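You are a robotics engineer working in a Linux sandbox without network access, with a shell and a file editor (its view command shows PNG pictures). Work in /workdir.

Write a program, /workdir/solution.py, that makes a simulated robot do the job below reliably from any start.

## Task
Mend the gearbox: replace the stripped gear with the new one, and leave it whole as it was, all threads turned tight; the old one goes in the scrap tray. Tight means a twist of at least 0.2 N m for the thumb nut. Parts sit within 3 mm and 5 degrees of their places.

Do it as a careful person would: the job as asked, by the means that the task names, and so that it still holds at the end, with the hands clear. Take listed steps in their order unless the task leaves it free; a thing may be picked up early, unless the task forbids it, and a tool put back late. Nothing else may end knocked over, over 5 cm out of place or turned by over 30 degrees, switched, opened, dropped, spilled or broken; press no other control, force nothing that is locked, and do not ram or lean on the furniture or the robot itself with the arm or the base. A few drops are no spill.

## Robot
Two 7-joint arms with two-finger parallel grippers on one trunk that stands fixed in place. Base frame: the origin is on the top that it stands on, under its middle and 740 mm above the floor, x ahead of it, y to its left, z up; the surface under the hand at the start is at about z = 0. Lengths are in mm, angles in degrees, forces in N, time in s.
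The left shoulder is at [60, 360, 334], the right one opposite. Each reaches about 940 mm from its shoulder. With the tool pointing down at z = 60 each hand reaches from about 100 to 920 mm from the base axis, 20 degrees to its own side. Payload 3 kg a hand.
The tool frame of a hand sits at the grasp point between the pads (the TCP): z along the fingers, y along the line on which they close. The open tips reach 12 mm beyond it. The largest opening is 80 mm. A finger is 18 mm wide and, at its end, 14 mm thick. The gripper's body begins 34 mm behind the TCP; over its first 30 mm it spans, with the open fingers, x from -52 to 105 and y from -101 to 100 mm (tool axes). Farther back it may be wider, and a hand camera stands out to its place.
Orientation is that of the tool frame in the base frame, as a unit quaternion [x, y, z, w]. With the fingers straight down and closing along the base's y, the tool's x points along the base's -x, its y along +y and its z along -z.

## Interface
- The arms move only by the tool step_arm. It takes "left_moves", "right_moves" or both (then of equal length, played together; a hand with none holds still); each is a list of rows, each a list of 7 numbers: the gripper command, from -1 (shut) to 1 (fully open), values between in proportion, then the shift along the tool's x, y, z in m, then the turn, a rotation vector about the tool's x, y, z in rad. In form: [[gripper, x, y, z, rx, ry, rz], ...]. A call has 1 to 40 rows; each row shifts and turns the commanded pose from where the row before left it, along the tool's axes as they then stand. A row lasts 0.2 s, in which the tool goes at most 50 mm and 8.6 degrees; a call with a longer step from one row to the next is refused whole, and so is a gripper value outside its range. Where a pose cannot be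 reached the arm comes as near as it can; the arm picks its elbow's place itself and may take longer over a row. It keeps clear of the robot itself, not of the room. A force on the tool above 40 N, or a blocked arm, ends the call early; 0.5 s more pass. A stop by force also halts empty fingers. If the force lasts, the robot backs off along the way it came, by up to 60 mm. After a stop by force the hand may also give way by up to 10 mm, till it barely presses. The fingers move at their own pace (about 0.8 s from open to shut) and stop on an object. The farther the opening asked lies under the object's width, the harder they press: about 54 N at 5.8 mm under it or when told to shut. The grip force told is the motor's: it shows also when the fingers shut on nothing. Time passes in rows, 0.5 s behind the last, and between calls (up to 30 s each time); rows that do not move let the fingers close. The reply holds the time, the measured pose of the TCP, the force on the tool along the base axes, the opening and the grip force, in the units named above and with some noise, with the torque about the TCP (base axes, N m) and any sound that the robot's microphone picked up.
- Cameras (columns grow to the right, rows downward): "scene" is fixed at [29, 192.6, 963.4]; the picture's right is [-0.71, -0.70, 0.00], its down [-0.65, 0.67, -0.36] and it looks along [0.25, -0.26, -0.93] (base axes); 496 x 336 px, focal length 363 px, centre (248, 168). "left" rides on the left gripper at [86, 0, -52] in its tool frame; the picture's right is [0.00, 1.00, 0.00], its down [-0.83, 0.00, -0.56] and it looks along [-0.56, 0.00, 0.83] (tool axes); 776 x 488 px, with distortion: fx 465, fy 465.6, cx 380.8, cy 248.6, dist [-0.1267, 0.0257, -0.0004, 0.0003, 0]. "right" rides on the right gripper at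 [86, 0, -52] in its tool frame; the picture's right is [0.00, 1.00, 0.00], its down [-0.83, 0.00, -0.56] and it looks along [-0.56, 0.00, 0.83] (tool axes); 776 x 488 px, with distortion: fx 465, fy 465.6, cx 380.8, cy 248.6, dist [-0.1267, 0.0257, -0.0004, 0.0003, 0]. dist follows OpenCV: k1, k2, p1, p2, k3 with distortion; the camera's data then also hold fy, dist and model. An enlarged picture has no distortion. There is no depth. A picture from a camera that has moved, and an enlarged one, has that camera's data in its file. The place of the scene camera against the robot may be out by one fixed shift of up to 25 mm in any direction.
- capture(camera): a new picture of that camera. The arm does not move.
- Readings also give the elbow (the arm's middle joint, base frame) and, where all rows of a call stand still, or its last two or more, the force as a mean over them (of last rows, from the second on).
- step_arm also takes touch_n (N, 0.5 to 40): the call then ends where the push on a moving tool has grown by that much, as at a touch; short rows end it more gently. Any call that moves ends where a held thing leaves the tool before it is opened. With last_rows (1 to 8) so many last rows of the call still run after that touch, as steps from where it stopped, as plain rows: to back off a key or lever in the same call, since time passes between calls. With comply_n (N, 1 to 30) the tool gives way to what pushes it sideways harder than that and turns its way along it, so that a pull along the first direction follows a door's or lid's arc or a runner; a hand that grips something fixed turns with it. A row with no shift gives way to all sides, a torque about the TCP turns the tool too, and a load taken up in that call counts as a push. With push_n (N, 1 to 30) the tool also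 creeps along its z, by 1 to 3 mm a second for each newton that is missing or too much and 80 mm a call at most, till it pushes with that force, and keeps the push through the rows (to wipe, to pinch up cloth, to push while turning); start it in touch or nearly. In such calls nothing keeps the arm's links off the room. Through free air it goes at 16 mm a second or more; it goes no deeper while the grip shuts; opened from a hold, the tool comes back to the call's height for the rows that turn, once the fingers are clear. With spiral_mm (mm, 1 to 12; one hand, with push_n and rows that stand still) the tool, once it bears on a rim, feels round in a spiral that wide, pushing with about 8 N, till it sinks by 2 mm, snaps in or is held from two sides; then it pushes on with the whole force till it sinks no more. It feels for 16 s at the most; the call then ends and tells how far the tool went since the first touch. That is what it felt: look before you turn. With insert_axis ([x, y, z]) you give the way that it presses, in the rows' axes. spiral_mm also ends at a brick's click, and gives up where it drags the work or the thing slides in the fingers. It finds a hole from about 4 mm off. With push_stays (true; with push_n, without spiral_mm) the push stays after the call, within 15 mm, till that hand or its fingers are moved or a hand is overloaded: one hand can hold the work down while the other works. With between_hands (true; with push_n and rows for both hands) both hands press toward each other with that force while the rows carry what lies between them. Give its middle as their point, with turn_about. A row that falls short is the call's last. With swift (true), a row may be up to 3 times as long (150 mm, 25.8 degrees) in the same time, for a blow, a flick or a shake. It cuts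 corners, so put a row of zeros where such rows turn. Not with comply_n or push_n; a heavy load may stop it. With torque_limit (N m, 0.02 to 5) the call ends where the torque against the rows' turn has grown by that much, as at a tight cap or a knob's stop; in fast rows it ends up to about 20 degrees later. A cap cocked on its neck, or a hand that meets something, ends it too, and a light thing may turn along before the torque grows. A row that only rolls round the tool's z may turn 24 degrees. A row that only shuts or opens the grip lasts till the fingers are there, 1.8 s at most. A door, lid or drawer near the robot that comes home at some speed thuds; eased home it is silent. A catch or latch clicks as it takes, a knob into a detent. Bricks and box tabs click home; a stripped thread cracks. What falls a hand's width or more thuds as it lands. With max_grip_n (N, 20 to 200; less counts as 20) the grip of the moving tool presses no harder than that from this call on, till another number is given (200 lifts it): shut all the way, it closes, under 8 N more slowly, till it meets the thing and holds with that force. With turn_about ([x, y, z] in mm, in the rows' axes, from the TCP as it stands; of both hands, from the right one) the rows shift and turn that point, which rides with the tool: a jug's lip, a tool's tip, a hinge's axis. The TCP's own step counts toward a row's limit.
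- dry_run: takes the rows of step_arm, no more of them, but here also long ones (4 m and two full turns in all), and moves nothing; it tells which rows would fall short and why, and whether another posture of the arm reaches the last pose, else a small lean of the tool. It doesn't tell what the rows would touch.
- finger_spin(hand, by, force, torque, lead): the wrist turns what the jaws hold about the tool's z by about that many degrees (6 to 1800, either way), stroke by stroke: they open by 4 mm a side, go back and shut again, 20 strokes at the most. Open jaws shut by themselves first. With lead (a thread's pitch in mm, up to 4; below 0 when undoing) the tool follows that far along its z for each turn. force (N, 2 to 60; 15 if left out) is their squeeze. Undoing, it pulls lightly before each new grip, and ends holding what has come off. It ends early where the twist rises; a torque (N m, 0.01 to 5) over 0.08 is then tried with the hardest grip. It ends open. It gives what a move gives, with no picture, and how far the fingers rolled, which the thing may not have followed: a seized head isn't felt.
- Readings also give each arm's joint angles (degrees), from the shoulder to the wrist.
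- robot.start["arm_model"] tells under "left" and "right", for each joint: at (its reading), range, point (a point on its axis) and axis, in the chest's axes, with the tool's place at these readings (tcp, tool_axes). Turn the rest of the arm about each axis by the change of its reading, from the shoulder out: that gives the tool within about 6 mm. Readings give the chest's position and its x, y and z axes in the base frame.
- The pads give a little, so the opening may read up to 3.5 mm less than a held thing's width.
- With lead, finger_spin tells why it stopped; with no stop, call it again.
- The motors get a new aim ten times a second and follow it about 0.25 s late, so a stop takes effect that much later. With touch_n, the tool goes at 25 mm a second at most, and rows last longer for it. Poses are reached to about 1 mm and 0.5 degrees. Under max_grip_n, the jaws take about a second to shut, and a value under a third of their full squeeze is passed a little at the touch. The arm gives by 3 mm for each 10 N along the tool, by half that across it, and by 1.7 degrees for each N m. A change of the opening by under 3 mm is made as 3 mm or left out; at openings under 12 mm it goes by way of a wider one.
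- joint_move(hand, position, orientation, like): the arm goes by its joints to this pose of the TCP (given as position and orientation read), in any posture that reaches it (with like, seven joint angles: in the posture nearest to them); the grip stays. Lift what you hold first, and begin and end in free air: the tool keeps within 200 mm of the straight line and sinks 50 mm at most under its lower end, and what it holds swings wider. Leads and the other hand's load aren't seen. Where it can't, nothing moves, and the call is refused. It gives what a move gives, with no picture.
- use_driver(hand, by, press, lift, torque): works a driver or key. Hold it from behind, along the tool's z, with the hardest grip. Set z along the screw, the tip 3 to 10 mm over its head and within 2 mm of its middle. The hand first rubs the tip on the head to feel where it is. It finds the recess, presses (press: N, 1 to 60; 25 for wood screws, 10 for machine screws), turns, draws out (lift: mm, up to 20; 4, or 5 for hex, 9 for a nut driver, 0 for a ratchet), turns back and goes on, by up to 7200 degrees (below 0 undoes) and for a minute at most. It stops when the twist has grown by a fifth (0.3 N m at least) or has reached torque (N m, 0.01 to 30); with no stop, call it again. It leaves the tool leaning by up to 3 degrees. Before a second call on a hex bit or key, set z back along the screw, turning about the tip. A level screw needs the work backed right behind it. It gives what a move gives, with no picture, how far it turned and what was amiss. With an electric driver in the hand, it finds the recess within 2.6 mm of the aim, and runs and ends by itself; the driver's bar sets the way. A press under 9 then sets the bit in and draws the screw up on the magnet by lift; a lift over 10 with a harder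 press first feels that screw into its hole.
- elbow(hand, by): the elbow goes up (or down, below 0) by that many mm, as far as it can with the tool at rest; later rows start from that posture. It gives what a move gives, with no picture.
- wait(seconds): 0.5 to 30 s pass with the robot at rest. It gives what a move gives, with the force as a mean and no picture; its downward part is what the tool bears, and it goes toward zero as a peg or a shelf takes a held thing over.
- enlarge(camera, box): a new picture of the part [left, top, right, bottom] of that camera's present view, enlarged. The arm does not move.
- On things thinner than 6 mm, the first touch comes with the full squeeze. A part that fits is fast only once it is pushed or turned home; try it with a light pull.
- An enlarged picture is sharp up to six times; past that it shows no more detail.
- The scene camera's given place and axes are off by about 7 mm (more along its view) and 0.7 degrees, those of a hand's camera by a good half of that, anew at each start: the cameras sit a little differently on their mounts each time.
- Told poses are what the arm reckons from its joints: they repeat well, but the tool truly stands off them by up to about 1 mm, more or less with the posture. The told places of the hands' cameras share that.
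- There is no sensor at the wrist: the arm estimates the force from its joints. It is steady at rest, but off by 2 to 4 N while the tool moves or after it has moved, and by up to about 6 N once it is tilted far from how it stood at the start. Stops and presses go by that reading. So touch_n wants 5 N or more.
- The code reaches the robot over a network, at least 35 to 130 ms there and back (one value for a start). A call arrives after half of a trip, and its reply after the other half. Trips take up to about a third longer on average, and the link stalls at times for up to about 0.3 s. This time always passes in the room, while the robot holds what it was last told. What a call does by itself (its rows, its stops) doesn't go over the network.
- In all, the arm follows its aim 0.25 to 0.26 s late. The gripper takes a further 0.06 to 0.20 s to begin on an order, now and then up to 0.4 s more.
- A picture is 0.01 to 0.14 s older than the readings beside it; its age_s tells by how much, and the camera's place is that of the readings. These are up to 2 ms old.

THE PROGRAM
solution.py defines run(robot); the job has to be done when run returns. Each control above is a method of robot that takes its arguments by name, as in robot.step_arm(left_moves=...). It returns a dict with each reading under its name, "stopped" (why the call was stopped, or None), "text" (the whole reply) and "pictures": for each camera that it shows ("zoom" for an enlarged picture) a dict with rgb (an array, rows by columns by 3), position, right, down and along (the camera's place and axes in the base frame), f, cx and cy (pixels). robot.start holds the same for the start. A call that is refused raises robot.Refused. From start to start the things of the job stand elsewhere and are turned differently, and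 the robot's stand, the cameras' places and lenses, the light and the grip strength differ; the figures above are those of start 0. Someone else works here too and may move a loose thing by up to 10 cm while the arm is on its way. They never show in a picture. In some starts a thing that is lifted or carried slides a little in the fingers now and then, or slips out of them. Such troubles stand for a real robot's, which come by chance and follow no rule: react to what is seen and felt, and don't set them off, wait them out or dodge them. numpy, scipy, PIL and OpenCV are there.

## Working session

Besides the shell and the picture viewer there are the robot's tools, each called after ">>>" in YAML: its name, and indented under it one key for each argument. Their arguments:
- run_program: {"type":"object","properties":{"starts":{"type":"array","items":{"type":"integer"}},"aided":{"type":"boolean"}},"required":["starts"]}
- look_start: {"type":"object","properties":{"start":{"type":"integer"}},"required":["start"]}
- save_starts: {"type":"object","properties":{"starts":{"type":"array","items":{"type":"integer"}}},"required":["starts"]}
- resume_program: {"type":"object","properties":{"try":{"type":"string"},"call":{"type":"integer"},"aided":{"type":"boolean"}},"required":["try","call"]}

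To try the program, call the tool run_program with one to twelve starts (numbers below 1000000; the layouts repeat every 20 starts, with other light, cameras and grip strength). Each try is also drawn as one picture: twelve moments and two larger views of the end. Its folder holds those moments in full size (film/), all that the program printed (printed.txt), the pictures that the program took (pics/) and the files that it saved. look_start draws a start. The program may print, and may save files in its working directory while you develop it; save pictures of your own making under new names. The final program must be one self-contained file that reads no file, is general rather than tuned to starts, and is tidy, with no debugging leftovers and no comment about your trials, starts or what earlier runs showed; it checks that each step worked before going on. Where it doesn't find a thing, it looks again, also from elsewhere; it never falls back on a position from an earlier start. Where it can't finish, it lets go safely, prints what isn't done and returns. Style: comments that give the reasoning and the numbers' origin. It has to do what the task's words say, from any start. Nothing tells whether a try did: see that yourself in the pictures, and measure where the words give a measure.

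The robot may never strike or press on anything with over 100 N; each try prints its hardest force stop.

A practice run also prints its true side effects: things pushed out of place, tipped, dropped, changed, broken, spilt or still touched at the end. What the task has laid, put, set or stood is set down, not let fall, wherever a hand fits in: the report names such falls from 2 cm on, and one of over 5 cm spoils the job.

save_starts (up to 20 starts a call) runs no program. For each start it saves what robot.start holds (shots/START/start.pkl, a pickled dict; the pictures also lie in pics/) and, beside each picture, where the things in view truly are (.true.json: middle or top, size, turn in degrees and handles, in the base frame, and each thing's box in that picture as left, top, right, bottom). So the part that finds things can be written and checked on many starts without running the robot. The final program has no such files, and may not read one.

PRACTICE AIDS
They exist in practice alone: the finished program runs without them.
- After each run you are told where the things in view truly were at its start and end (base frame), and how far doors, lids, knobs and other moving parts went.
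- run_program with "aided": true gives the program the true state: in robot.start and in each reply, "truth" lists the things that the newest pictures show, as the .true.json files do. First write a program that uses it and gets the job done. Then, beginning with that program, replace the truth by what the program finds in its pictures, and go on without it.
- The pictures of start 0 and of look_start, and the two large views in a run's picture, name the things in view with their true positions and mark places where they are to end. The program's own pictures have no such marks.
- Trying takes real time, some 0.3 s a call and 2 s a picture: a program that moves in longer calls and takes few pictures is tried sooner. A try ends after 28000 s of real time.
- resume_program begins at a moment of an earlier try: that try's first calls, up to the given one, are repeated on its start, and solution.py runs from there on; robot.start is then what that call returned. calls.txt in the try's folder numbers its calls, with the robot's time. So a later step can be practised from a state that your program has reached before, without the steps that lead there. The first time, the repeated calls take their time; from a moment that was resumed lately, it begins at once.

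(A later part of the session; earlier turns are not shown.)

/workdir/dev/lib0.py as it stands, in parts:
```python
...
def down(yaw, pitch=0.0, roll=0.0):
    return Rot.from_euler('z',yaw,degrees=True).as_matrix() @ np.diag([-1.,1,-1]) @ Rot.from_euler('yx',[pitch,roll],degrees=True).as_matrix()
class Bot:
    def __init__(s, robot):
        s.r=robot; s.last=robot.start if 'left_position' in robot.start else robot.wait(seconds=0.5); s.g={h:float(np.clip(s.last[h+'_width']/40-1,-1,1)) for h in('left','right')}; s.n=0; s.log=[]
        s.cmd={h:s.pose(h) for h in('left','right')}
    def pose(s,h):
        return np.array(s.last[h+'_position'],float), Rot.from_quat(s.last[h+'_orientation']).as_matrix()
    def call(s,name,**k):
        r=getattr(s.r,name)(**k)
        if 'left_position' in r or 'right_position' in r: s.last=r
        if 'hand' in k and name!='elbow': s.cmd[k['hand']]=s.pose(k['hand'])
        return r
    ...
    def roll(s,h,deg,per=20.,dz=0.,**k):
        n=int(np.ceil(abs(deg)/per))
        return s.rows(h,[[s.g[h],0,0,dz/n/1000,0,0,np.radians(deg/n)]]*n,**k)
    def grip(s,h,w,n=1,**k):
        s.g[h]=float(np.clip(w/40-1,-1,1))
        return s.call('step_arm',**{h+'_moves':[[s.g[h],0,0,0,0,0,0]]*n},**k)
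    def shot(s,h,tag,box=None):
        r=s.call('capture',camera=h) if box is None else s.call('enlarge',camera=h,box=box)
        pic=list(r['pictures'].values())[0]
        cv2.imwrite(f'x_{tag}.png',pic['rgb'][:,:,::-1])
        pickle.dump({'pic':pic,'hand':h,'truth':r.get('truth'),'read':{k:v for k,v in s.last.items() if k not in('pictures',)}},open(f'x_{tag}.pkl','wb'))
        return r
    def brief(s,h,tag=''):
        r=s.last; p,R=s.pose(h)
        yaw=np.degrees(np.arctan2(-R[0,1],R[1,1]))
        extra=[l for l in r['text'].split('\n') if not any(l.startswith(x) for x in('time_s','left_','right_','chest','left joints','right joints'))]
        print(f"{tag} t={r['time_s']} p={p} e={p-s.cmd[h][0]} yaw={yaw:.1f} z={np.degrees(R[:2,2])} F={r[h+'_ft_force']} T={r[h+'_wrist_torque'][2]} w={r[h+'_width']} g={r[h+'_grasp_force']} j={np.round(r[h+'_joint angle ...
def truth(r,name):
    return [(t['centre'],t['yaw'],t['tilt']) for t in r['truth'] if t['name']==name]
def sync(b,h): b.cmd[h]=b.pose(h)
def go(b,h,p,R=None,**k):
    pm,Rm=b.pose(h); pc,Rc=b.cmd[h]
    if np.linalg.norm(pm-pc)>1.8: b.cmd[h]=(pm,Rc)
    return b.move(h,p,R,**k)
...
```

View /workdir/dev/v.png

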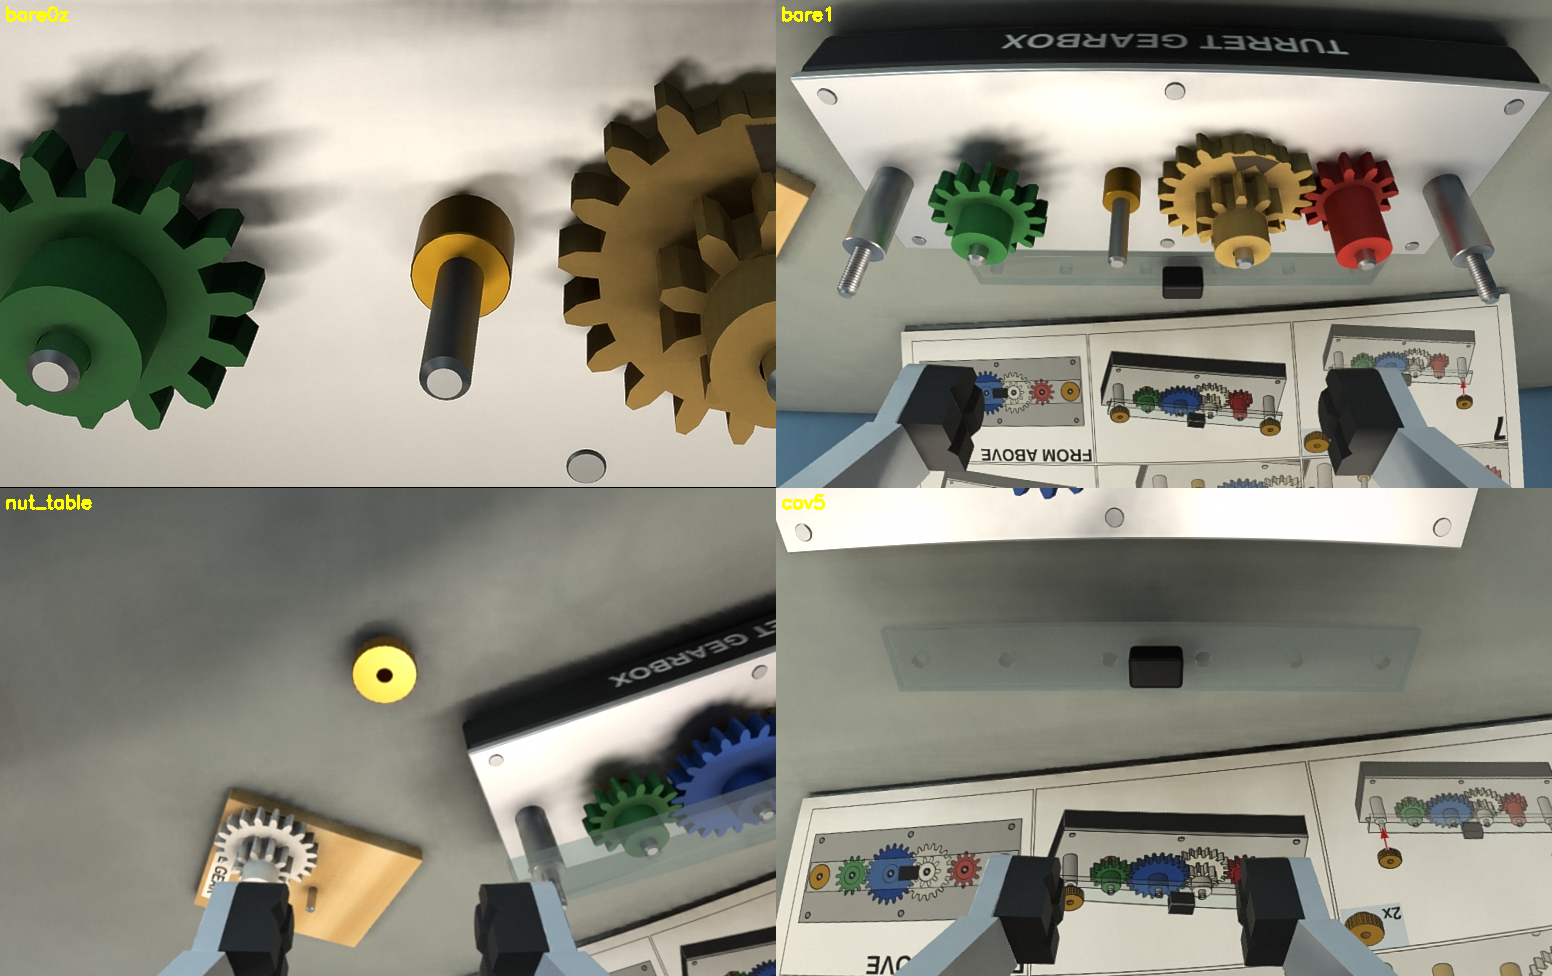

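```bash
cd /workdir; df -h . | tail -1; cat > dev/core.py <<'E'
import cv2
import numpy as np
from scipy.spatial.transform import Rotation

# ---------------------------------------------------------------- rigid frames (mm, degrees)

def frame(shift=(0, 0, 0), turn=(0, 0, 0)):
    """4x4 frame from a shift and a rotation vector."""
    out = np.eye(4)
    out[:3, :3] = cv2.Rodrigues(np.radians(np.array(turn, float)))[0]
    out[:3, 3] = shift
    return out


def level(x, y, z, yaw):
    return frame((x, y, z), (0, 0, yaw))


def inverse(f):
    out = np.eye(4)
    out[:3, :3] = f[:3, :3].T
    out[:3, 3] = -f[:3, :3].T @ f[:3, 3]
    return out


def apply(f, points):
    return np.asarray(points, float) @ f[:3, :3].T + f[:3, 3]


def heading(f):
    return np.degrees(np.arctan2(f[1, 0], f[0, 0]))


def tilt(f):
    return np.degrees(np.arccos(np.clip(f[2, 2], -1, 1)))


def wrap(angle, period=360.0):
    return (angle + period / 2) % period - period / 2


def unit(v):
    v = np.asarray(v, float)
    return v / np.maximum(np.linalg.norm(v, axis=-1, keepdims=True), 1e-9)


# ---------------------------------------------------------------- shapes

class Solid:
    """An upright prism with a star-shaped outline. `edges` names the edges worth looking for:
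    t(op), b(ottom), v(ertical; of a round solid, its two contour lines). A `flat` one hides nothing."""

    def __init__(self, outline, z0, z1, at=(0, 0), edges='tbv', step=1.5, radius=None, flat=False):
        self.z0, self.z1, self.at, self.radius, self.flat = z0, z1, np.array(at, float), radius, flat
        self.edges, self.step = edges, step
        a = np.array(outline, float)
        self.outline = a + self.at
        d = np.roll(a, -1, 0) - a
        out = unit(np.c_[d[:, 1], -d[:, 0], np.zeros(len(a))])
        rows = []
        for i in range(len(a)):
            n = max(1, round(np.linalg.norm(d[i]) / step))
            for s in (np.arange(n) + 0.5) / n:
                for key, z, up in (('t', z1, 1), ('b', z0, -1)):
                    if key in edges:
                        rows.append([*(self.outline[i] + s * d[i]), z, *unit(d[i]), 0, *out[i], 0, 0, up])
            if 'v' in edges and radius is None:
                rows += [[*self.outline[i], z, 0, 0, 1, *out[i], *out[i - 1]] for z in self.heights()]
        # A row: point, direction of the edge, and the normals of the two faces that meet there.
        self.rows = np.array(rows, float).reshape(-1, 12)
        dense = (a[:, None] + np.linspace(0, 1, 40)[:, None] * d[:, None]).reshape(-1, 2)
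        self.reach = np.interp(np.arange(720) * np.pi / 360 - np.pi, np.arctan2(dense[:, 1], dense[:, 0]),
                               np.hypot(*dense.T), period=2 * np.pi)

    def heights(self):
        n = max(1, round((self.z1 - self.z0) / self.step))
        return self.z0 + (np.arange(n) + 0.5) / n * (self.z1 - self.z0)

    def rows_from(self, eye):
        rows = self.rows
        rows = rows[np.maximum(((eye - rows[:, :3]) * rows[:, 6:9]).sum(1),
                               ((eye - rows[:, :3]) * rows[:, 9:]).sum(1)) > 0]
        to_eye = eye[:2] - self.at
        if self.radius and 'v' in self.edges and np.hypot(*to_eye) > 1.5 * self.radius:
            for side in (-1, 1):
                a = np.arctan2(to_eye[1], to_eye[0]) + side * np.arccos(self.radius / np.hypot(*to_eye))
                n = np.array([np.cos(a), np.sin(a), 0])
                rows = np.vstack([rows, [[*(self.at + self.radius * n[:2]), z, 0, 0, 1, *n, *n]
                                         for z in self.heights()]])
        return rows

    def hides(self, points, eye):
        """Which points lie behind this solid as seen from the eye."""
        p, d = points[:, :2] - self.at, eye - points
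        dz = np.where(np.abs(d[:, 2]) < 1e-6, 1e-6, d[:, 2])
        ta, tb = (self.z0 - points[:, 2]) / dz, (self.z1 - points[:, 2]) / dz
        dd = (d[:, :2] ** 2).sum(1) + 1e-9
        mid = -(p * d[:, :2]).sum(1) / dd
        half = np.sqrt(np.maximum(mid ** 2 - ((p ** 2).sum(1) - self.reach.max() ** 2) / dd, 0))
        lo = np.maximum(np.maximum(np.minimum(ta, tb), mid - half), 0)
        hi = np.minimum(np.minimum(np.maximum(ta, tb), mid + half), 1)
        hidden = hi > lo + 1e-9
        if self.radius is None and hidden.any():
            k = np.flatnonzero(hidden)
            t = lo[k, None] + (hi - lo)[k, None] * np.linspace(0, 1, 14)
            q = p[k, None] + t[..., None] * d[k, None, :2]
            index = np.rint((np.arctan2(q[..., 1], q[..., 0]) + np.pi) * 360 / np.pi).astype(int) % 720
            hidden[k] = (np.hypot(q[..., 0], q[..., 1]) < self.reach[index]).any(1)
        return hidden


def cylinder(radius, z0, z1, at=(0, 0), edges='tbv', step=1.2, flat=False, n=None):
    n = n or max(14, round(2 * np.pi * radius / step))
    a = np.arange(n) * 2 * np.pi / n
    corner = radius / np.cos(np.pi / n)  # so that the sides' middles lie on the circle
    return Solid(corner * np.c_[np.cos(a), np.sin(a)], z0, z1, at, edges, max(step, 2 * np.pi * radius / n),
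                 radius, flat)


def block(length, width, z0, z1, at=(0, 0), edges='tbv', step=2.0, flat=False):
    corners = np.array([[1, -1], [1, 1], [-1, 1], [-1, -1]]) * [length / 2, width / 2]
    return Solid(corners, z0, z1, at, edges, step, None, flat)


# ---------------------------------------------------------------- pictures

class View:
    """A picture, its lens, and `pose`: the camera's frame (right, down, along) in the base frame."""

    def __init__(self, picture):
        self.rgb = np.ascontiguousarray(picture['rgb'][..., :3])
        self.size = self.rgb.shape[1::-1]
        self.focal = np.array([picture['f'], picture.get('fy', picture['f'])], float)
        self.centre = np.array([picture['cx'], picture['cy']], float)
        self.dist = np.array(picture.get('dist', np.zeros(5)), float)
        self.told = np.eye(4)
        axes = np.array([picture['right'], picture['down'], picture['along']], float).T
        self.told[:3, :3] = Rotation.from_matrix(axes).as_matrix()
        self.told[:3, 3] = picture['position']
        self.pose = self.told
        self.blind = np.zeros(self.rgb.shape[:2], bool)
        self._slopes = self._maps = None

    def lens(self, p):
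        """Pixels of points given in the camera's frame."""
        z = np.maximum(p[..., 2], 1.0)
        x, y = np.clip(p[..., 0] / z, -1.6, 1.6), np.clip(p[..., 1] / z, -1.6, 1.6)
        k1, k2, p1, p2, k3 = self.dist
        r = x * x + y * y
        scale = 1 + r * (k1 + r * (k2 + r * k3))
        return np.stack([x * scale + 2 * p1 * x * y + p2 * (r + 2 * x * x),
                         y * scale + p1 * (r + 2 * y * y) + 2 * p2 * x * y], -1) * self.focal + self.centre

    def pixels(self, points):
        return self.lens(apply(inverse(self.pose), points))

    def on_plane(self, pixels, z):
        """Where the rays through these pixels meet the level plane at height z."""
        matrix = np.array([[self.focal[0], 0, self.centre[0]], [0, self.focal[1], self.centre[1]], [0, 0, 1]])
        xy = cv2.undistortPoints(np.array(pixels, float).reshape(-1, 1, 2), matrix, self.dist).reshape(-1, 2)
        rays = np.c_[xy, np.ones(len(xy))] @ self.pose[:3, :3].T
        return self.pose[:3, 3] + rays * ((z - self.pose[2, 3]) / np.minimum(rays[:, 2], -0.05))[:, None]

    def shows(self, uv, margin=3):
        u, v = np.rint(uv[..., 0]).astype(int), np.rint(uv[..., 1]).astype(int)
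        inside = (u >= margin) & (v >= margin) & (u < self.size[0] - margin) & (v < self.size[1] - margin)
        return inside & ~self.blind[np.clip(v, 0, self.size[1] - 1), np.clip(u, 0, self.size[0] - 1)]

    def slopes(self):
        """Colour gradients (x, y) per pixel. The square root evens out edges in shade and in light."""
        if self._slopes is None:
            image = cv2.GaussianBlur(np.sqrt(self.rgb.astype(np.float32) + 6) * 16, (0, 0), 0.8)
            self._slopes = [cv2.Sobel(image, cv2.CV_32F, 1 - k, k, ksize=3, scale=1 / 8) for k in (0, 1)]
        return self._slopes

    def edge_strength(self, uv, normal):
        """How much of an edge across `normal` there is at uv (N x K x 2)."""
        uv = uv.astype(np.float32)
        gx, gy = (cv2.remap(g, uv[..., 0], uv[..., 1], cv2.INTER_CUBIC) for g in self.slopes())
        nx, ny = normal[:, 0, None, None], normal[:, 1, None, None]
        return np.linalg.norm(gx * nx + gy * ny, axis=-1) - np.linalg.norm(gy * nx - gx * ny, axis=-1)


def visible_edges(view, placed):
    """For each (solids, frame in the camera) the edge samples that the view shows."""
    eyes = [inverse(f)[:3, 3] for _, f in placed]
    out = []
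    for (solids, f), eye in zip(placed, eyes):
        rows = np.vstack([s.rows_from(eye) for s in solids])
        in_camera = apply(f, rows[:, :3])
        rows = rows[view.shows(view.lens(in_camera)) & (in_camera[:, 2] > 20)]
        lifted = apply(f, rows[:, :3] + 0.3 * (rows[:, 6:9] + np.abs(rows[:, 9:]) * [0, 0, 1]))
        free = np.ones(len(rows), bool)
        for (others, g), other_eye in zip(placed, eyes):
            local = apply(inverse(g), lifted)
            for solid in others:
                if not solid.flat:
                    free &= ~solid.hides(local, other_eye)
        out.append(rows[free])
    return out


def project_edges(view, rows, f):
    uv = view.lens(apply(f, rows[:, :3]))
    along = unit(view.lens(apply(f, rows[:, :3] + 0.1 * rows[:, 3:6])) - uv)
    return uv, np.c_[along[:, 1], -along[:, 0]]


def nearest_edges(view, uv, normal, reach):
    """Offset (px, along the normal) and strength of the likeliest edge within reach of each sample."""
    if not len(uv):
        return np.zeros(0), np.zeros(0)
    steps = np.arange(-np.ceil(reach) - 0.5, np.ceil(reach) + 0.75, 0.5)
    g = view.edge_strength(uv[:, None] + steps[:, None] * normal[:, None], normal)
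    peak = (g[:, 1:-1] >= g[:, :-2]) & (g[:, 1:-1] > g[:, 2:]) & (g[:, 1:-1] > 0)
    worth = np.where(peak, np.sqrt(np.abs(g[:, 1:-1])) * np.exp(-0.7 * (steps[1:-1] / reach) ** 2), 0)
    i, k = np.arange(len(uv)), worth.argmax(1) + 1
    a, b, c = g[i, k - 1], g[i, k], g[i, k + 1]
    offset = steps[k] + 0.25 * np.clip((a - c) / np.minimum(a - 2 * b + c, -1e-6), -1, 1)
    return offset, np.where(worth.max(1) > 0, b, 0)
E
cat > dev/build_model.py <<'E'
import sys; sys.path.insert(0,'/workdir/dev')
from core import *
import pickle
from scipy.optimize import least_squares
np.set_printoptions(suppress=True,precision=2,linewidth=200)
S=dict(L=236.,W=90.,zp=28.,sx=108.,sy=35.,sr=3.,sz=28.6,post=102.,pr=7.,pz=60.,stz=77.,u0=-62.5,u1=-22.5,u2=17.5,u3=62.5,shz=64.,shr=2.,
 root=-3.1,mid=0.,tip=2.2,a0=1.6,a1=1.6,a2=.6,hub=9.,th=8.,thp=10.,top=59.,z1=29.,z2=39.,cr=6.5, nr=12.,nz0=70.,nz1=79.,nh=3.,hl=22.,hw=16.,hu=-2.5,hz=79.)
def wheel(n,S,z0,z1,edges='tb'):
    r=1.25*n; o=[]
    fl=[(r+S['root'],S['a0']),(r+S['mid'],S['a1']),(r+S['tip'],S['a2'])]
    for k in range(n):
        c,s=np.cos(2*np.pi*k/n),np.sin(2*np.pi*k/n)
        for x,y in [(a,-b) for a,b in fl]+fl[::-1]: o.append((c*x-s*y,s*x+c*y))
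    return Solid(o,z0,z1,edges=edges,step=5)
def cyl(r,z0,z1,at=(0,0),edges='tbv',n=24,flat=False,nv=8):
    s=cylinder(r,z0,z1,at,edges,step=100,flat=flat,n=n); s.step=(z1-z0)/nv; return s
def blk(l,w,z0,z1,at=(0,0),edges='t',n=40):
    return block(l,w,z0,z1,at,edges,step=l/n)
def bodies(S,have):
    B={}
    B['base']=[blk(S['L'],S['W'],0,S['zp'],edges='t')]+[cyl(S['sr'],S['zp'],S['sz'],(a*S['sx'],b*S['sy']),'t',14,True) for a in(-1,0,1) for b in(-1,1)]
    B['base']+=[cyl(S['pr'],S['zp'],S['pz'],(a*S['post'],0)) for a in(-1,1)]
    B['base']+=[cyl(S['shr'],S['zp'],S['shz'],(S[f'u{i}'],0),'t',14) for i in range(4)]
    if 'nut' not in have: B['base']+=[cyl(2,S['pz'],S['stz'],(a*S['post'],0),'t',14) for a in(-1,1)]
    else:
        B['base']+=[cyl(S['nr'],S['nz0'],S['nz1'],(a*S['post'],0),'tbv',40) for a in(-1,1)]+[cyl(S['nh'],S['nz1']-.1,S['nz1'],(a*S['post'],0),'t',14,True) for a in(-1,1)]
        B['base']+=[blk(S['hl'],S['hw'],65,S['hz'],(S['hu'],0),'tbv',10)]
    at=lambda i:(S[f'u{i}'],0)
    B['red']=[wheel(12,S,S['z1'],S['z1']+S['th']),cyl(S['hub'],S['z1']+S['th'],S['top'],n=40)]
    B['old']=[wheel(20,S,S['z1'],S['z1']+S['th']),wheel(10,S,S['z1']+S['th'],S['z1']+S['th']+S['thp']),cyl(S['hub'],S['z1']+S['th']+S['thp'],S['top'],n=40)]
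    if 'blue' in have: B['blue']=[wheel(22,S,S['z2'],S['z2']+S['th']),cyl(S['hub'],S['z2']+S['th'],S['top'],n=40)]
    else: B['base']+=[cyl(S['cr'],S['zp'],S['z2'],at(2)),cyl(S.get('shR',3),S['z2'],S['shz']-1,at(2),'v')]
    B['green']=[wheel(14,S,S['z2'],S['z2']+S['th']),cyl(S['hub'],S['z2']+S['th'],S['top'],n=40)]
    return B
IDX=dict(red=0,old=1,blue=2,green=3)
def load(f):
    d=pickle.load(open(f,'rb')); v=View(d['pic']); v.d=d
    if 'dist' in d['pic']: v.blind[350:]=True
    return v
def draw(v,placed,scale=1,col=(0,255,0)):
    im=cv2.resize(v.rgb[:,:,::-1].copy(),None,fx=scale,fy=scale,interpolation=cv2.INTER_CUBIC)
    for (s,f),rows in zip(placed,visible_edges(v,placed)):
        uv,n=project_edges(v,rows,f)
        for p in (uv+.5)*scale-.5: cv2.circle(im,tuple(np.rint(p*8).astype(int)),8,col,-1,cv2.LINE_AA,3)
    return im
def place(B,G,ph,S):
    return [(B[k],G if k=='base' else G@level(S[f'u{IDX[k]}'],0,0,ph[IDX[k]])) for k in B]
if __name__=='__main__':
    v=load('/workdir/runs/008_start0/x_open0.pkl')
    G=inverse(v.pose)@level(291,17,0,-97)
    cv2.imwrite('/workdir/dev/v.png',draw(v,place(bodies(S,['blue']),G,[0,9,0,0],S),2)[60:720])
E
python3 dev/build_model.py
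```

```text
/dev/vda        252G  1.6G   80G   2% /
```

View /workdir/dev/v.png

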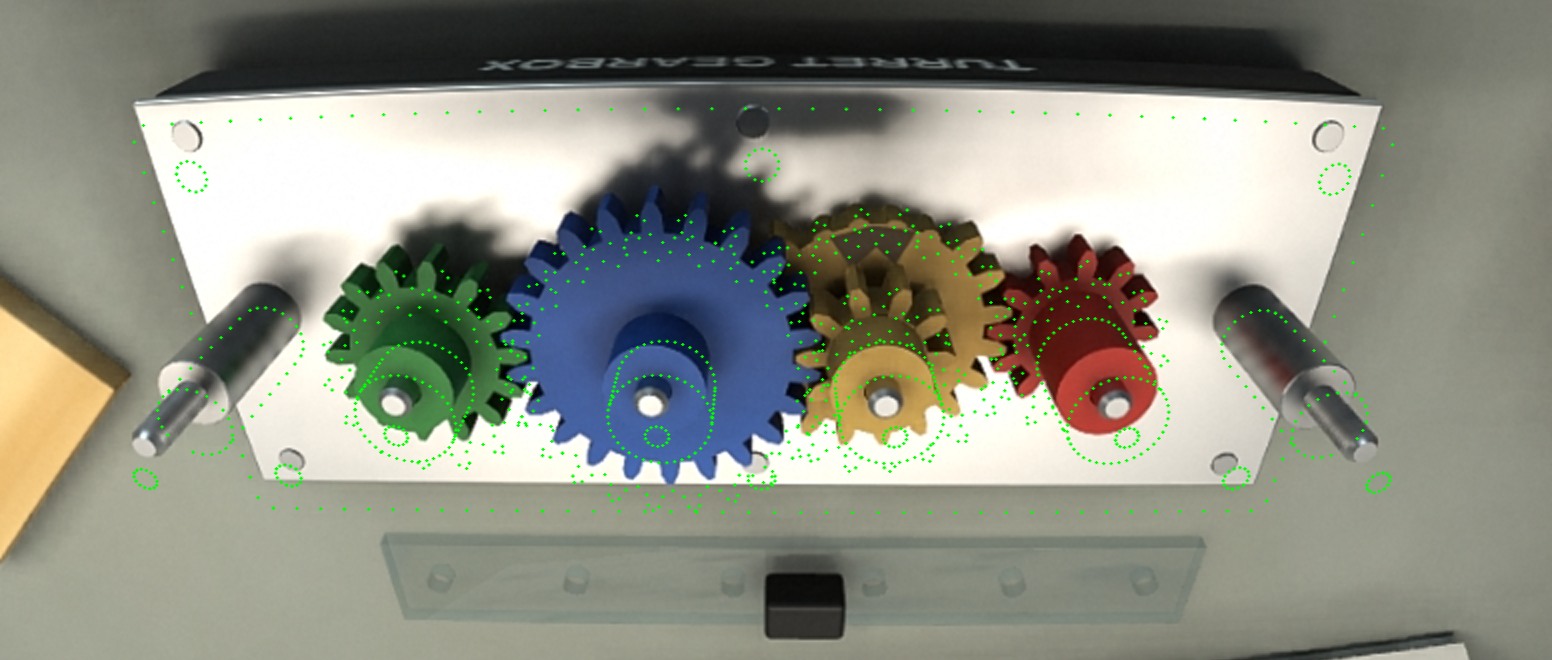

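```bash
cd /workdir; python3 - <<'E'
s=open('dev/core.py').read()
s=s.replace('''        self._slopes = self._maps = None
''','''        self._slopes, self._maps = None, {}
''')
s=s.replace('''

def visible_edges(''','''
    def edge_maps(self, slack):
        """For eight directions: near 1 within `slack` px of an edge across that direction. The local
        mean is taken off, or any busy patch (the leaflet, say) would look like everything."""
        if slack not in self._maps:
            gx, gy = self.slopes()
            xx, yy, xy = (gx * gx).sum(-1), (gy * gy).sum(-1), (gx * gy).sum(-1)
            disc = cv2.getStructuringElement(cv2.MORPH_ELLIPSE, (2 * slack + 1,) * 2)
            maps = []
            for a in np.arange(8) * np.pi / 8:
                across = np.maximum(xx * np.cos(a) ** 2 + yy * np.sin(a) ** 2 + xy * np.sin(2 * a), 0)
                g = np.maximum(np.sqrt(across) - 1.5 * np.sqrt(np.maximum(xx + yy - across, 0)) - 0.5, 0)
                g = cv2.GaussianBlur(cv2.dilate((g / (g + 4)).astype(np.float32), disc), (0, 0), 0.3 + slack / 2)
                maps.append(g - 0.7 * cv2.blur(g, (25 + 6 * slack,) * 2))
            self._maps[slack] = np.array(maps)
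        return self._maps[slack]


def likeness(view, rows, frames, slack):
    """Mean edge evidence for the same edge samples at each of many frames (in the camera)."""
    maps, scores = view.edge_maps(slack), []
    frames, rows = np.array(frames, np.float32), rows.astype(np.float32)
    for part in np.array_split(frames, 1 + len(frames) * len(rows) // 150000):
        turn = part[:, :3, :3].transpose(0, 2, 1)
        p = rows[:, :3] @ turn + part[:, None, :3, 3]
        t = rows[:, 3:6] @ turn
        along = t[..., :2] * p[..., 2:] - p[..., :2] * t[..., 2:]
        way = np.rint(np.arctan2(along[..., 0], -along[..., 1]) * 8 / np.pi).astype(int) % 8
        uv = view.lens(p)
        u, v = (np.clip(np.rint(uv[..., k]).astype(int), 0, view.size[k] - 1) for k in (0, 1))
        scores.append((maps[way, v, u] * view.shows(uv)).mean(1))
    return np.concatenate(scores)


def visible_edges(''')
open('dev/core.py','w').write(s)
E
cat > dev/build2.py <<'E'
from build_model import *
import itertools,json
R8='/workdir/runs/008_start0/x_'; R3='/workdir/runs/003_start0/x_'
sets=[(R8+k+'.pkl',['blue'],(291,17,-97),0) for k in['open0','open0z','open0z2','open1','open2']]
sets+=[(R8+k+'.pkl',[],(293,21,-98),1) for k in['bare0','bare0z','bare0z2','bare1']]
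sets+=[(R8+'open3.pkl',[],(291,17,-97),2)]
sets+=[(R3+k+'.pkl',['blue','nut'],(291,16,-97),3) for k in['b','bz','c','d','a']]
views=[load(s[0]) for s in sets]
def allrows(solids,eye):
    out=[];
    for s in solids:
        r=s.rows
        if s.radius and 'v' in s.edges:
            te=eye[:2]-s.at
            for side in(-1,1):
                a=np.arctan2(te[1],te[0])+side*np.arccos(min(1,s.radius/np.hypot(*te))); n=np.array([np.cos(a),np.sin(a),0])
                r=np.vstack([r,[[*(s.at+s.radius*n[:2]),z,0,0,1,*n,*n] for z in s.heights()]])
        out.append(r)
    return np.vstack(out)
Gs=[];PH=[]
S.update(L=230,W=86,sx=106,sy=36)
mount=None
for v,(f,have,(x,y,yaw),st) in zip(views,sets):
    G=inverse(v.pose)@level(x,y,0,yaw)
    B=bodies(S,have)
    rows=np.vstack([B['base'][k].rows_from(inverse(G)[:3,3]) for k in range(len(B['base']))]+[cyl(9,50,59,(u,0),'t',40).rows for u in(-62.5,-22.5,62.5)])
    if mount is None:
        c=list(itertools.product(np.arange(-8,8,.5),np.arange(-8,8,.5),np.arange(-6,6.1,2)))
    else: c=[mount+d for d in itertools.product(np.arange(-1.5,1.6,.3),np.arange(-1.5,1.6,.3),[0])]
    sc=likeness(v,rows,[frame(t)@G for t in c],2 if v.focal[0]<500 else 5); t=np.array(c[sc.argmax()])
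    if mount is None: mount=t
    G=frame(t)@G; ph=[0,0,0,0]
    for k in B:
        if k=='base':continue
        r=B[k][0 if k!='old' else 1].rows; r=r[r[:,11]>0]; n={'red':12,'old':10,'blue':22,'green':14}[k]
        a=np.arange(0,360/n,.5); s2=likeness(v,r,[G@level(S[f'u{IDX[k]}'],0,0,q) for q in a],1 if v.focal[0]<500 else 3); ph[IDX[k]]=a[s2.argmax()]
    print(f[-12:],t,sc.max().round(2),ph); Gs.append(G); PH.append(ph)
free=[k for k in S if k not in('u0','u3','zp')]
S['shR']=3.; S['rel']=0.; free+=['shR','rel']
_b=bodies
def bodies2(S,have):
    B=_b(S,have); w=B['old'][0]; R=level(0,0,0,S['rel'])[:3,:3]
    w.rows=(w.rows.reshape(-1,3)@R.T).reshape(-1,12); w.reach=np.roll(w.reach,int(round(S['rel']*2)))
    return B
for it,reach in enumerate([5,4,3,3,2,2,1.5,1.5]):
    M=[]
    for v,G,ph,st in zip(views,Gs,PH,sets):
        B=bodies2(S,st[1]); pl=place(B,G,ph,S); vis=visible_edges(v,pl); m=[]
        for (sol,f),rv in zip(pl,vis):
            ra=allrows(sol,inverse(f)[:3,3]); key={tuple(np.round(r[:6],5)):i for i,r in enumerate(ra)}
            idx=np.array([key[tuple(np.round(r[:6],5))] for r in rv],int)
            uv,n=project_edges(v,rv,f); o,g=nearest_edges(v,uv,n,reach*v.focal[0]/465)
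            w=g/(g+4)*(465/v.focal[0])**.5
            m.append((idx,uv+o[:,None]*n,n,w))
        M.append(m)
    def res(S,vi,dx,Bc):
        v=views[vi]; G=Gs[vi]@frame(dx[:3],dx[3:6]); ph=np.array(PH[vi])+dx[6:10]
        return np.concatenate([((v.lens(apply(f,allrows(sol,inverse(f)[:3,3])[idx,:3]))-q)*n).sum(1)*w for (sol,f),(idx,q,n,w) in zip(place(Bc[tuple(sets[vi][1])],G,ph,S),M[vi])])
    mk=lambda S:{h:bodies2(S,h) for h in set(tuple(s[1]) for s in sets)}
    Bc=mk(S); r0=[res(S,i,np.zeros(10),Bc) for i in range(len(views))]; off=np.cumsum([0]+[len(r) for r in r0])
    J=np.zeros((off[-1],len(free)+10*len(views)))
    for j,k in enumerate(free):
        S2=dict(S); S2[k]+=1e-3; B2=mk(S2)
        J[:,j]=(np.concatenate([res(S2,i,np.zeros(10),B2) for i in range(len(views))])-np.concatenate(r0))/1e-3
    for i in range(len(views)):
        for j in range(10): J[off[i]:off[i+1],len(free)+10*i+j]=(res(S,i,np.eye(10)[j]*1e-3,Bc)-r0[i])/1e-3
    r=np.concatenate(r0); d=np.zeros(J.shape[1])
    for _ in range(8):
        e=r+J@d; w=1/(1+(e/(reach/4))**2)
        d=-np.linalg.solve(J.T@(J*w[:,None])+np.eye(len(d))*.3,J.T@(w*r))
    for j,k in enumerate(free): S[k]+=d[j]
    for i in range(len(views)):
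        dx=d[len(free)+10*i:][:10]; Gs[i]=Gs[i]@frame(dx[:3],dx[3:6]); PH[i]=np.array(PH[i])+dx[6:]
    print(it,np.median(np.abs(e[r!=0])).round(3))
print({k:round(float(x),2) for k,x in S.items()})
for v,G,ph,st in zip(views,Gs,PH,sets):
    W=v.pose@G; print(st[0][-12:],W[:3,3],Rotation.from_matrix(W[:3,:3]).as_euler('ZYX',degrees=True),ph)
ims=[draw(views[i],place(bodies2(S,sets[i][1]),Gs[i],PH[i],S),1) for i in(1,2,8,10)]
ims=[cv2.resize(i,(776,488)) if i.shape[:2]!=(488,776) else i for i in ims]
cv2.imwrite('/workdir/dev/v.png',np.vstack([np.hstack(ims[:2]),np.hstack(ims[2:])]))
pickle.dump((S,Gs,PH,sets),open('/workdir/dev/model.pkl','wb'))
E
cd dev; time python3 build2.py
```

```text
/x_open0.pkl [-1.  -5.5  0. ] 0.49 [np.float64(1.0), np.float64(2.0), np.float64(8.5), np.float64(0.0)]
x_open0z.pkl [-1.  -4.9  0. ] 0.09 [np.float64(0.0), np.float64(2.0), np.float64(8.5), np.float64(2.0)]
_open0z2.pkl [-1.6 -4.9  0. ] 0.14 [np.float64(0.0), np.float64(0.0), np.float64(8.5), np.float64(0.0)]
/x_open1.pkl [-1.6 -6.4  0. ] 0.46 [np.float64(0.5), np.float64(0.0), np.float64(8.0), np.float64(0.0)]
/x_open2.pkl [ 0.2 -5.2  0. ] 0.2 [np.float64(1.5), np.float64(0.5), np.float64(8.5), np.float64(3.0)]
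/x_bare0.pkl [-1.3 -4.6  0. ] 0.51 [np.float64(19.0), np.float64(26.5), 0, np.float64(0.0)]
x_bare0z.pkl [-1.  -4.6  0. ] 0.15 [np.float64(0.0), np.float64(28.0), 0, np.float64(0.0)]
_bare0z2.pkl [-1.3 -4.9  0. ] 0.15 [np.float64(19.0), np.float64(25.0), 0, np.float64(0.0)]
/x_bare1.pkl [-1.3 -4.6  0. ] 0.48 [np.float64(20.0), np.float64(30.0), 0, np.float64(24.5)]
/x_open3.pkl [-1.6 -5.5  0. ] 0.51 [np.float64(0.5), np.float64(1.0), 0, np.float64(25.0)]
art0/x_b.pkl [-0.7 -5.2  0. ] 0.42 [np.float64(0.5), np.float64(1.0), np.float64(8.5), np.float64(25.5)]
rt0/x_bz.pkl [-0.7 -5.2  0. ] 0.15 [np.float64(0.5), np.float64(0.5), np.float64(8.5), np.float64(25.0)]
art0/x_c.pkl [-0.1 -6.1  0. ] 0.4 [np.float64(1.5), np.float64(1.5), np.float64(8.5), np.float64(0.5)]
art0/x_d.pkl [-0.4 -4.3  0. ] 0.38 [np.float64(0.5), np.float64(1.0), np.float64(9.0), np.float64(0.0)]
art0/x_a.pkl [ 0.2 -6.4  0. ] 0.48 [np.float64(1.5), np.float64(1.5), np.float64(9.0), np.float64(1.0)]
0 0.28
1 0.247
2 0.231
3 0.229
4 0.212
5 0.21
6 0.205
7 0.204
{'L': 235.07, 'W': 89.6, 'zp': 28.0, 'sx': 108.07, 'sy': 38.06, 'sr': 3.25, 'sz': 28.63, 'post': 102.1, 'pr': 6.83, 'pz': 60.38, 'stz': 77.43, 'u0': -62.5, 'u1': -22.31, 'u2': 17.49, 'u3': 62.5, 'shz': 64.38, 'shr': 2.01, 'root': -3.0, 'mid': -0.03, 'tip': 2.23, 'a0': 0.97, 'a1': 2.52, 'a2': 0.05, 'hub': 9.0, 'th': 7.94, 'thp': 10.97, 'top': 59.3, 'z1': 29.43, 'z2': 39.39, 'cr': 6.38, 'nr': 12.62, 'nz0': 70.35, 'nz1': 79.13, 'nh': 3.31, 'hl': 21.61, 'hw': 11.89, 'hu': -2.3, 'hz': 79.09, 'shR': 2.97, 'rel': 0.02}
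/x_open0.pkl [286.86  16.35  -4.88] [-97.     0.05  -0.74] [ 0.22  0.11  8.42 -0.25]
x_open0z.pkl [287.3   16.68  -4.77] [-96.81   0.37  -0.52] [ 0.   -0.14  8.3   0.11]
_open0z2.pkl [287.15  16.42  -4.69] [-96.93   0.07  -0.58] [0.09 0.06 8.23 0.  ]
/x_open1.pkl [284.15  16.46  -3.21] [-97.16  -0.07  -0.75] [ 0.08  0.14  8.27 -0.01]
/x_open2.pkl [288.59  14.18  -5.1 ] [-96.79  -0.56  -1.06] [0.35 0.24 8.41 0.01]
/x_bare0.pkl [289.43  20.39  -4.79] [-97.96   0.08  -0.73] [18.72 24.25  0.    0.05]
x_bare0z.pkl [289.95  20.33  -4.9 ] [-97.91   0.25  -0.49] [ 0.   24.11  0.    0.17]
_bare0z2.pkl [289.48  20.91  -4.59] [-97.58   0.51  -0.53] [18.87 24.05  0.    0.  ]
/x_bare1.pkl [291.49  20.06  -5.12] [-97.86   0.09  -0.6 ] [18.84 33.26  0.   25.69]
/x_open3.pkl [286.85  15.53  -5.02] [-97.    -0.01  -0.77] [ 0.19  0.31  0.   25.47]
art0/x_b.pkl [286.93  15.98  -5.02] [-96.51   0.08  -0.77] [-0.25  0.07  8.32 25.58]
rt0/x_bz.pkl [286.85  16.22  -4.89] [-96.45   0.19  -0.85] [ 0.04 -0.11  8.29 25.67]
art0/x_c.pkl [284.33  16.6   -3.28] [-96.64   0.01  -0.73] [-0.4   0.38  8.25 -0.07]
art0/x_d.pkl [289.39  15.83  -4.92] [-96.38  -0.    -0.69] [ 0.02 -0.12  8.34 -0.1 ]
art0/x_a.pkl [285.72  16.19  -5.44] [-96.54  -0.07  -0.88] [-0.51 -0.48  8.32  0.05]
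real	0m38.180s
user	0m39.261s
sys	0m0.752s
```

View /workdir/dev/v.png

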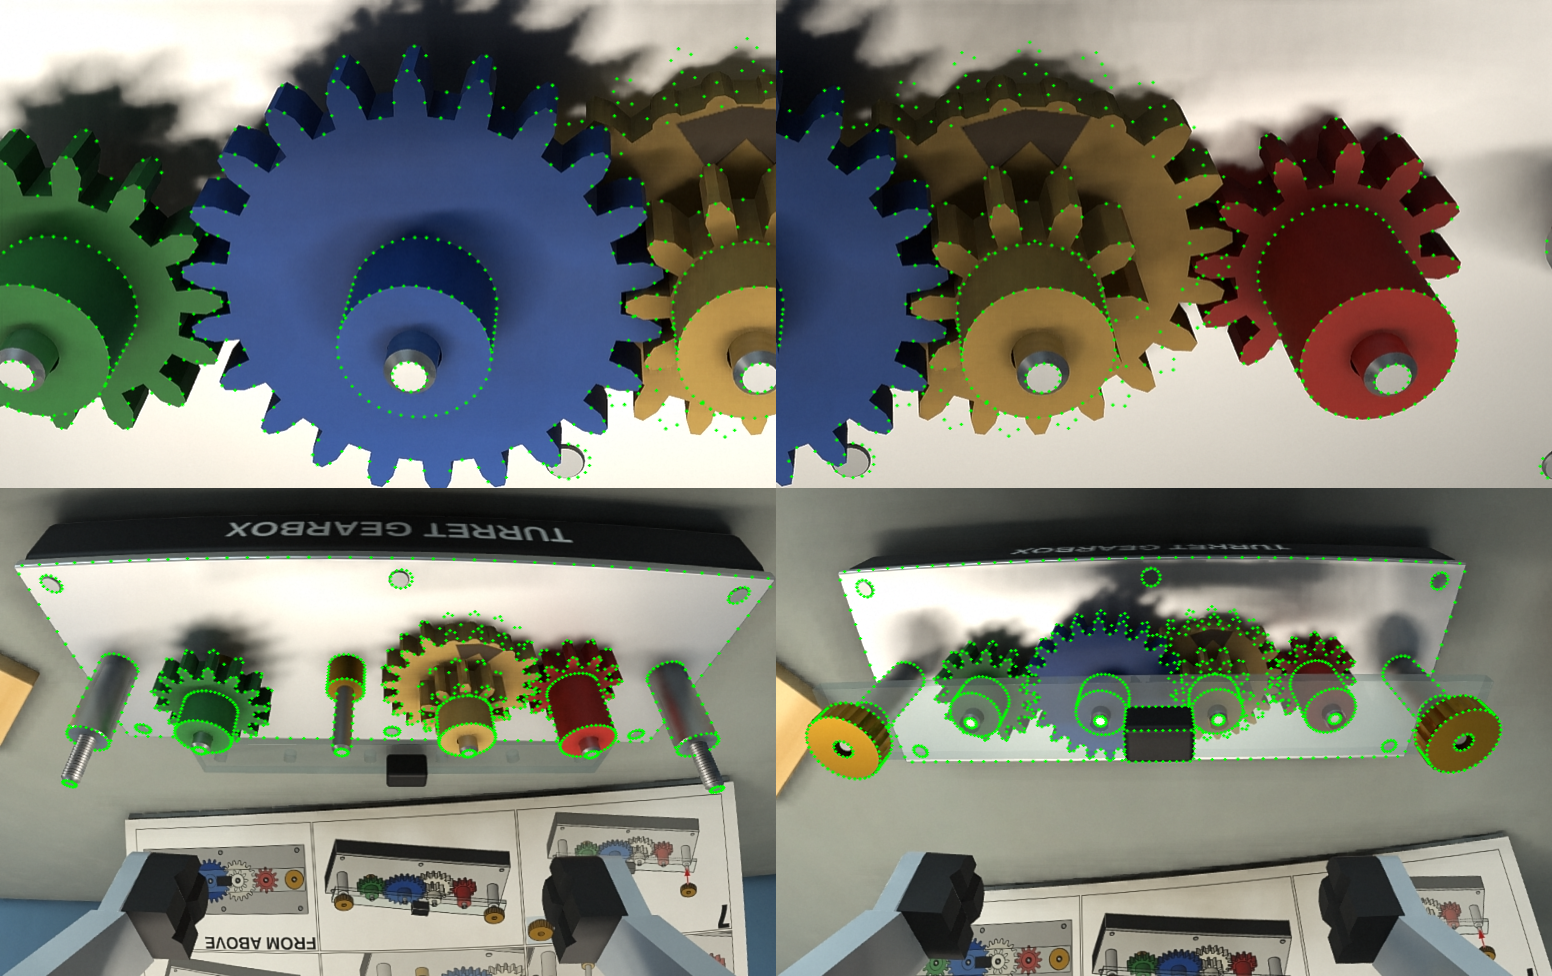

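```bash
cd /workdir/dev; sed -i "s/return Solid(o,z0,z1,edges=edges,step=5)/s=Solid(o,z0,z1,edges=edges,step=5); return dense(s,o,z0,z1)/" build_model.py
python3 - <<'E'
s=open('build_model.py').read()
s=s.replace("def wheel(","""def dense(s,o,z0,z1):
    a=np.array(o); d=np.repeat(np.roll(a,-1,0)-a,2,0); r=s.rows.copy(); r2=r.copy(); r[:,:2]-=.22*d; r2[:,:2]+=.22*d
    s.rows=np.vstack([r,r2]); return s
def wheel(""",1).replace("a0=1.6,a1=1.6,a2=.6","a0=1.75,a1=1.75,a2=.8").replace("zp=28.","zp=27.6").replace("sr=3.,sz=28.6","sr=3.2,sz=28.2").replace("thp=10.","thp=11.").replace("nr=12.,","nr=12.4,").replace("hw=16.","hw=12.")
open('build_model.py','w').write(s)
s=open('build2.py').read().replace("S['rel']=0.","S['rel']=9.").replace("L=230,W=86,sx=106,sy=36","L=235,W=89.6,sx=108,sy=38").replace("; print(f[-12:],t,sc.max().round(2),ph)","").replace("print(f[-12:],t,sc.max().round(2),ph); ","")
open('build2.py','w').write(s)
E
python3 build2.py | head -10 | tail -3
cd /workdir; cat dev/lib0.py > solution.py; cat >> solution.py <<'E'
def run(robot):
    b=Bot(robot)
    for h,sg in (('right',1),('left',-1)):
        o='left' if h=='right' else 'right'
        go(b,o,[420,sg*400,400],down(0))
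        go(b,h,[330,-sg*50,300],down(0))
        for i,(y,pi,ro) in enumerate([(-40,0,0),(20,0,0),(80,0,0),(140,0,0),(200,0,0),(0,30,0),(0,-20,0),(0,0,25),(0,0,-25)]):
            if i==5: go(b,h,[291,16,150],down(sg*100))
            R=down(sg*y,pi,ro); p=np.array([291,16,50])-100*R[:,2]
            go(b,h,p,R,hold=4); b.call('wait',seconds=1); b.shot(h,f'{h}{i}')
        go(b,h,[291,16,200],down(0))
        for w in (80,40,15):
            b.grip(h,w); b.call('wait',seconds=1); b.shot(h,f'{h}f{w}'); b.shot(h,f'{h}fz{w}',[380-w*2.4-130,300,380+w*2.4+130,488])
        b.grip(h,80)
        go(b,h,[330,-sg*50,300],down(0))
    go(b,'left',[420,400,400],down(0))
    h='right'
    go(b,h,[330,-100,300],down(30))
    p=[279,-85]
    go(b,h,[p[0],p[1],150],down(60)); b.grip(h,36); b.roll(h,75)
    go(b,h,[p[0],p[1],95],step=20); go(b,h,[p[0],p[1],80],step=8)
    for i in range(6):
        b.grip(h,20,max_grip_n=25); b.brief(h,'grip'); b.roll(h,-150,per=22,dz=-150/360); b.brief(h,'turn')
        b.grip(h,34); sync(b,h); b.roll(h,150,per=24); go(b,h,[*p,80+i*.4])
    print(truth(b.shot(h,'end'),'gearbox base'))
E
```

```text
7 0.197
{'L': 235.67, 'W': 90.14, 'zp': 27.6, 'sx': 108.09, 'sy': 38.06, 'sr': 3.26, 'sz': 28.62, 'post': 102.17, 'pr': 6.79, 'pz': 60.34, 'stz': 77.4, 'u0': -62.5, 'u1': -22.36, 'u2': 17.48, 'u3': 62.5, 'shz': 64.37, 'shr': 2.0, 'root': -3.13, 'mid': -0.03, 'tip': 2.26, 'a0': 1.67, 'a1': 1.81, 'a2': 0.71, 'hub': 9.0, 'th': 7.86, 'thp': 10.97, 'top': 59.29, 'z1': 29.52, 'z2': 39.43, 'cr': 6.39, 'nr': 12.64, 'nz0': 70.39, 'nz1': 79.06, 'nh': 3.31, 'hl': 21.6, 'hw': 11.89, 'hu': -2.31, 'hz': 79.09, 'shR': 2.96, 'rel': 8.98}
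/x_open0.pkl [286.91  16.37  -4.89] [-96.97   0.07  -0.7 ] [30.12  0.18  8.35 -0.1 ]
```

>>> run_program:
  starts: [0]
  aided: true

```text
start 0: the program ran to its end; ended at 186 s after 128 calls; force stops 0; side effects: none; picture: runs/009_start0/film.png
truly, at the start (base frame, mm): gearbox base middle [291.0, 16.0, 39.0], turned -97.0 degrees; red gear middle [298.0, 79.0, 44.0], turned -97.0 degrees; new gear middle [248.0, -216.0, 24.0], turned 51.0 degrees; blue gear middle [289.0, -1.0, 49.0], turned -97.0 degrees; green gear middle [284.0, -45.0, 49.0], turned -97.0 degrees; clear cover middle [291.0, 16.0, 70.0], turned -97.0 degrees; thumb nut middle [303.0, 118.0, 72.0], turned -97.0 degrees; thumb nut middle [279.0, -85.0, 72.0], turned -97.0 degrees; stripped gear middle [297.0, 39.0, 44.0], turned -97.0 degrees; scrap top [287.0, 300.0, 4.0], turned -101.0 degrees; gearbox leaflet middle [543.0, 17.0, 133.0], turned -89.0 degrees; scrap tray middle [287.0, 300.0, 14.0], turned -101.0 degrees; gear board middle [285.0, -222.0, 12.0], turned -55.0 degrees
truly, at the end (base frame, mm): gearbox base middle [291.0, 16.0, 39.0], turned -97.0 degrees; red gear middle [298.0, 79.0, 44.0], turned -97.0 degrees; new gear middle [248.0, -216.0, 24.0], turned 51.0 degrees; blue gear middle [289.0, -1.0, 49.0], turned -97.0 degrees; green gear middle [284.0, -46.0, 49.0], turned -97.0 degrees; clear cover middle [291.0, 16.0, 70.0], turned -97.0 degrees; thumb nut middle [303.0, 117.0, 72.0], turned -97.0 degrees; thumb nut middle [279.0, -85.0, 74.0], turned 63.0 degrees; stripped gear middle [297.0, 38.0, 44.0], turned -97.0 degrees; scrap top [287.0, 300.0, 4.0], turned -101.0 degrees; gear board middle [285.0, -222.0, 12.0], turned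 -55.0 degrees; gearbox leaflet middle [543.0, 17.0, 133.0], turned -89.0 degrees; scrap tray middle [287.0, 300.0, 14.0], turned -101.0 degrees
grip t=139.8 p=[279.9 -85.2  79.9] e=[ 0.9 -0.2 -0.1] yaw=-15.1 z=[ 0.08 -0.24] F=[-1.8, -1.6, 1.7] T=0.12 w=23.8 g=26.0 j=[ 17   4  32 164 -11  13  74]
turn t=141.8 p=[279.1 -84.9  80.2] e=[ 0.1   0.1  -0.22] yaw=135.5 z=[-0.3  -0.13] F=[-5.9, -0.3, 3.2] T=0.16 w=23.4 g=23.6 j=[ -6   6  52 164 -20  14 -70]
grip t=148.2 p=[279.9 -85.4  80.8] e=[ 0.9 -0.4  0.8] yaw=-14.9 z=[0.14 0.21] F=[-1.9, -0.7, 0.4] T=0.15 w=23.4 g=26.1 j=[ 19   4  30 164  -9  12  72]
turn t=150.2 p=[278.4 -84.7  81.3] e=[-0.6   0.3   0.88] yaw=135.1 z=[-0.26 -0.02] F=[-4.7, 0.8, 5.1] T=0.05 w=23.4 g=26.3 j=[ -1   5  48 164 -16  13 -73]
grip t=156.2 p=[279.5 -85.5  80.5] e=[ 0.5 -0.5  0.1] yaw=-15.2 z=[ 0.07 -0.36] F=[-3.1, -3.7, 0.6] T=0.12 w=23.8 g=20.8 j=[ 21   4  28 164  -9  13  73]
turn t=158.2 p=[279.1 -85.1  80.8] e=[ 0.1  -0.1  -0.02] yaw=135.4 z=[-0.04 -0.11] F=[-5.9, -1.1, 3.9] T=0.01 w=23.4 g=25.5 j=[  2   5  45 164 -16  13 -73]
grip t=164.1 p=[280.  -85.7  80.7] e=[ 1.  -0.7 -0.1] yaw=-15.2 z=[-0.24 -0.08] F=[-3.1, -1.8, 1.5] T=0.16 w=23.8 g=26.4 j=[ 23   4  27 164  -7  13  71]
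turn t=166.1 p=[279.3 -85.4  81.6] e=[ 0.3  -0.4   0.38] yaw=135.1 z=[ 0.02 -0.26] F=[-4.9, -1.2, -0.9] T=0.2 w=23.4 g=23.9 j=[  6   4  42 164 -14  13 -74]
grip t=171.7 p=[278.7 -85.4  81.3] e=[-0.3 -0.4  0.1] yaw=-15.1 z=[-0.03 -0.23] F=[-3.3, -2.5, 0.9] T=0.08 w=23.4 g=25.2 j=[ 24   3  25 164  -7  13  72]
turn t=173.7 p=[279.2 -86.2  81.4] e=[ 0.2  -1.2  -0.22] yaw=134.8 z=[ 0.02 -0.26] F=[-1.3, -5.4, 0.9] T=0.12 w=23.4 g=24.3 j=[  8   4  40 164 -12  13 -75]
grip t=179.5 p=[278.5 -85.1  81.1] e=[-0.5 -0.1 -0.5] yaw=-15.1 z=[-0.23  0.03] F=[-2.1, -0.5, 0.1] T=0.02 w=23.4 g=26.4 j=[ 25   3  25 164  -6  13  71]
turn t=181.5 p=[279.  -85.3  81.6] e=[ 0.   -0.3  -0.42] yaw=134.6 z=[ 0.06 -0.15] F=[-1.2, -3.9, -0.3] T=0.05 w=23.4 g=26.1 j=[ 10   4  39 164 -12  13 -75]
[([291.0, 16.0, 39.0], -97.0, 0)]
```

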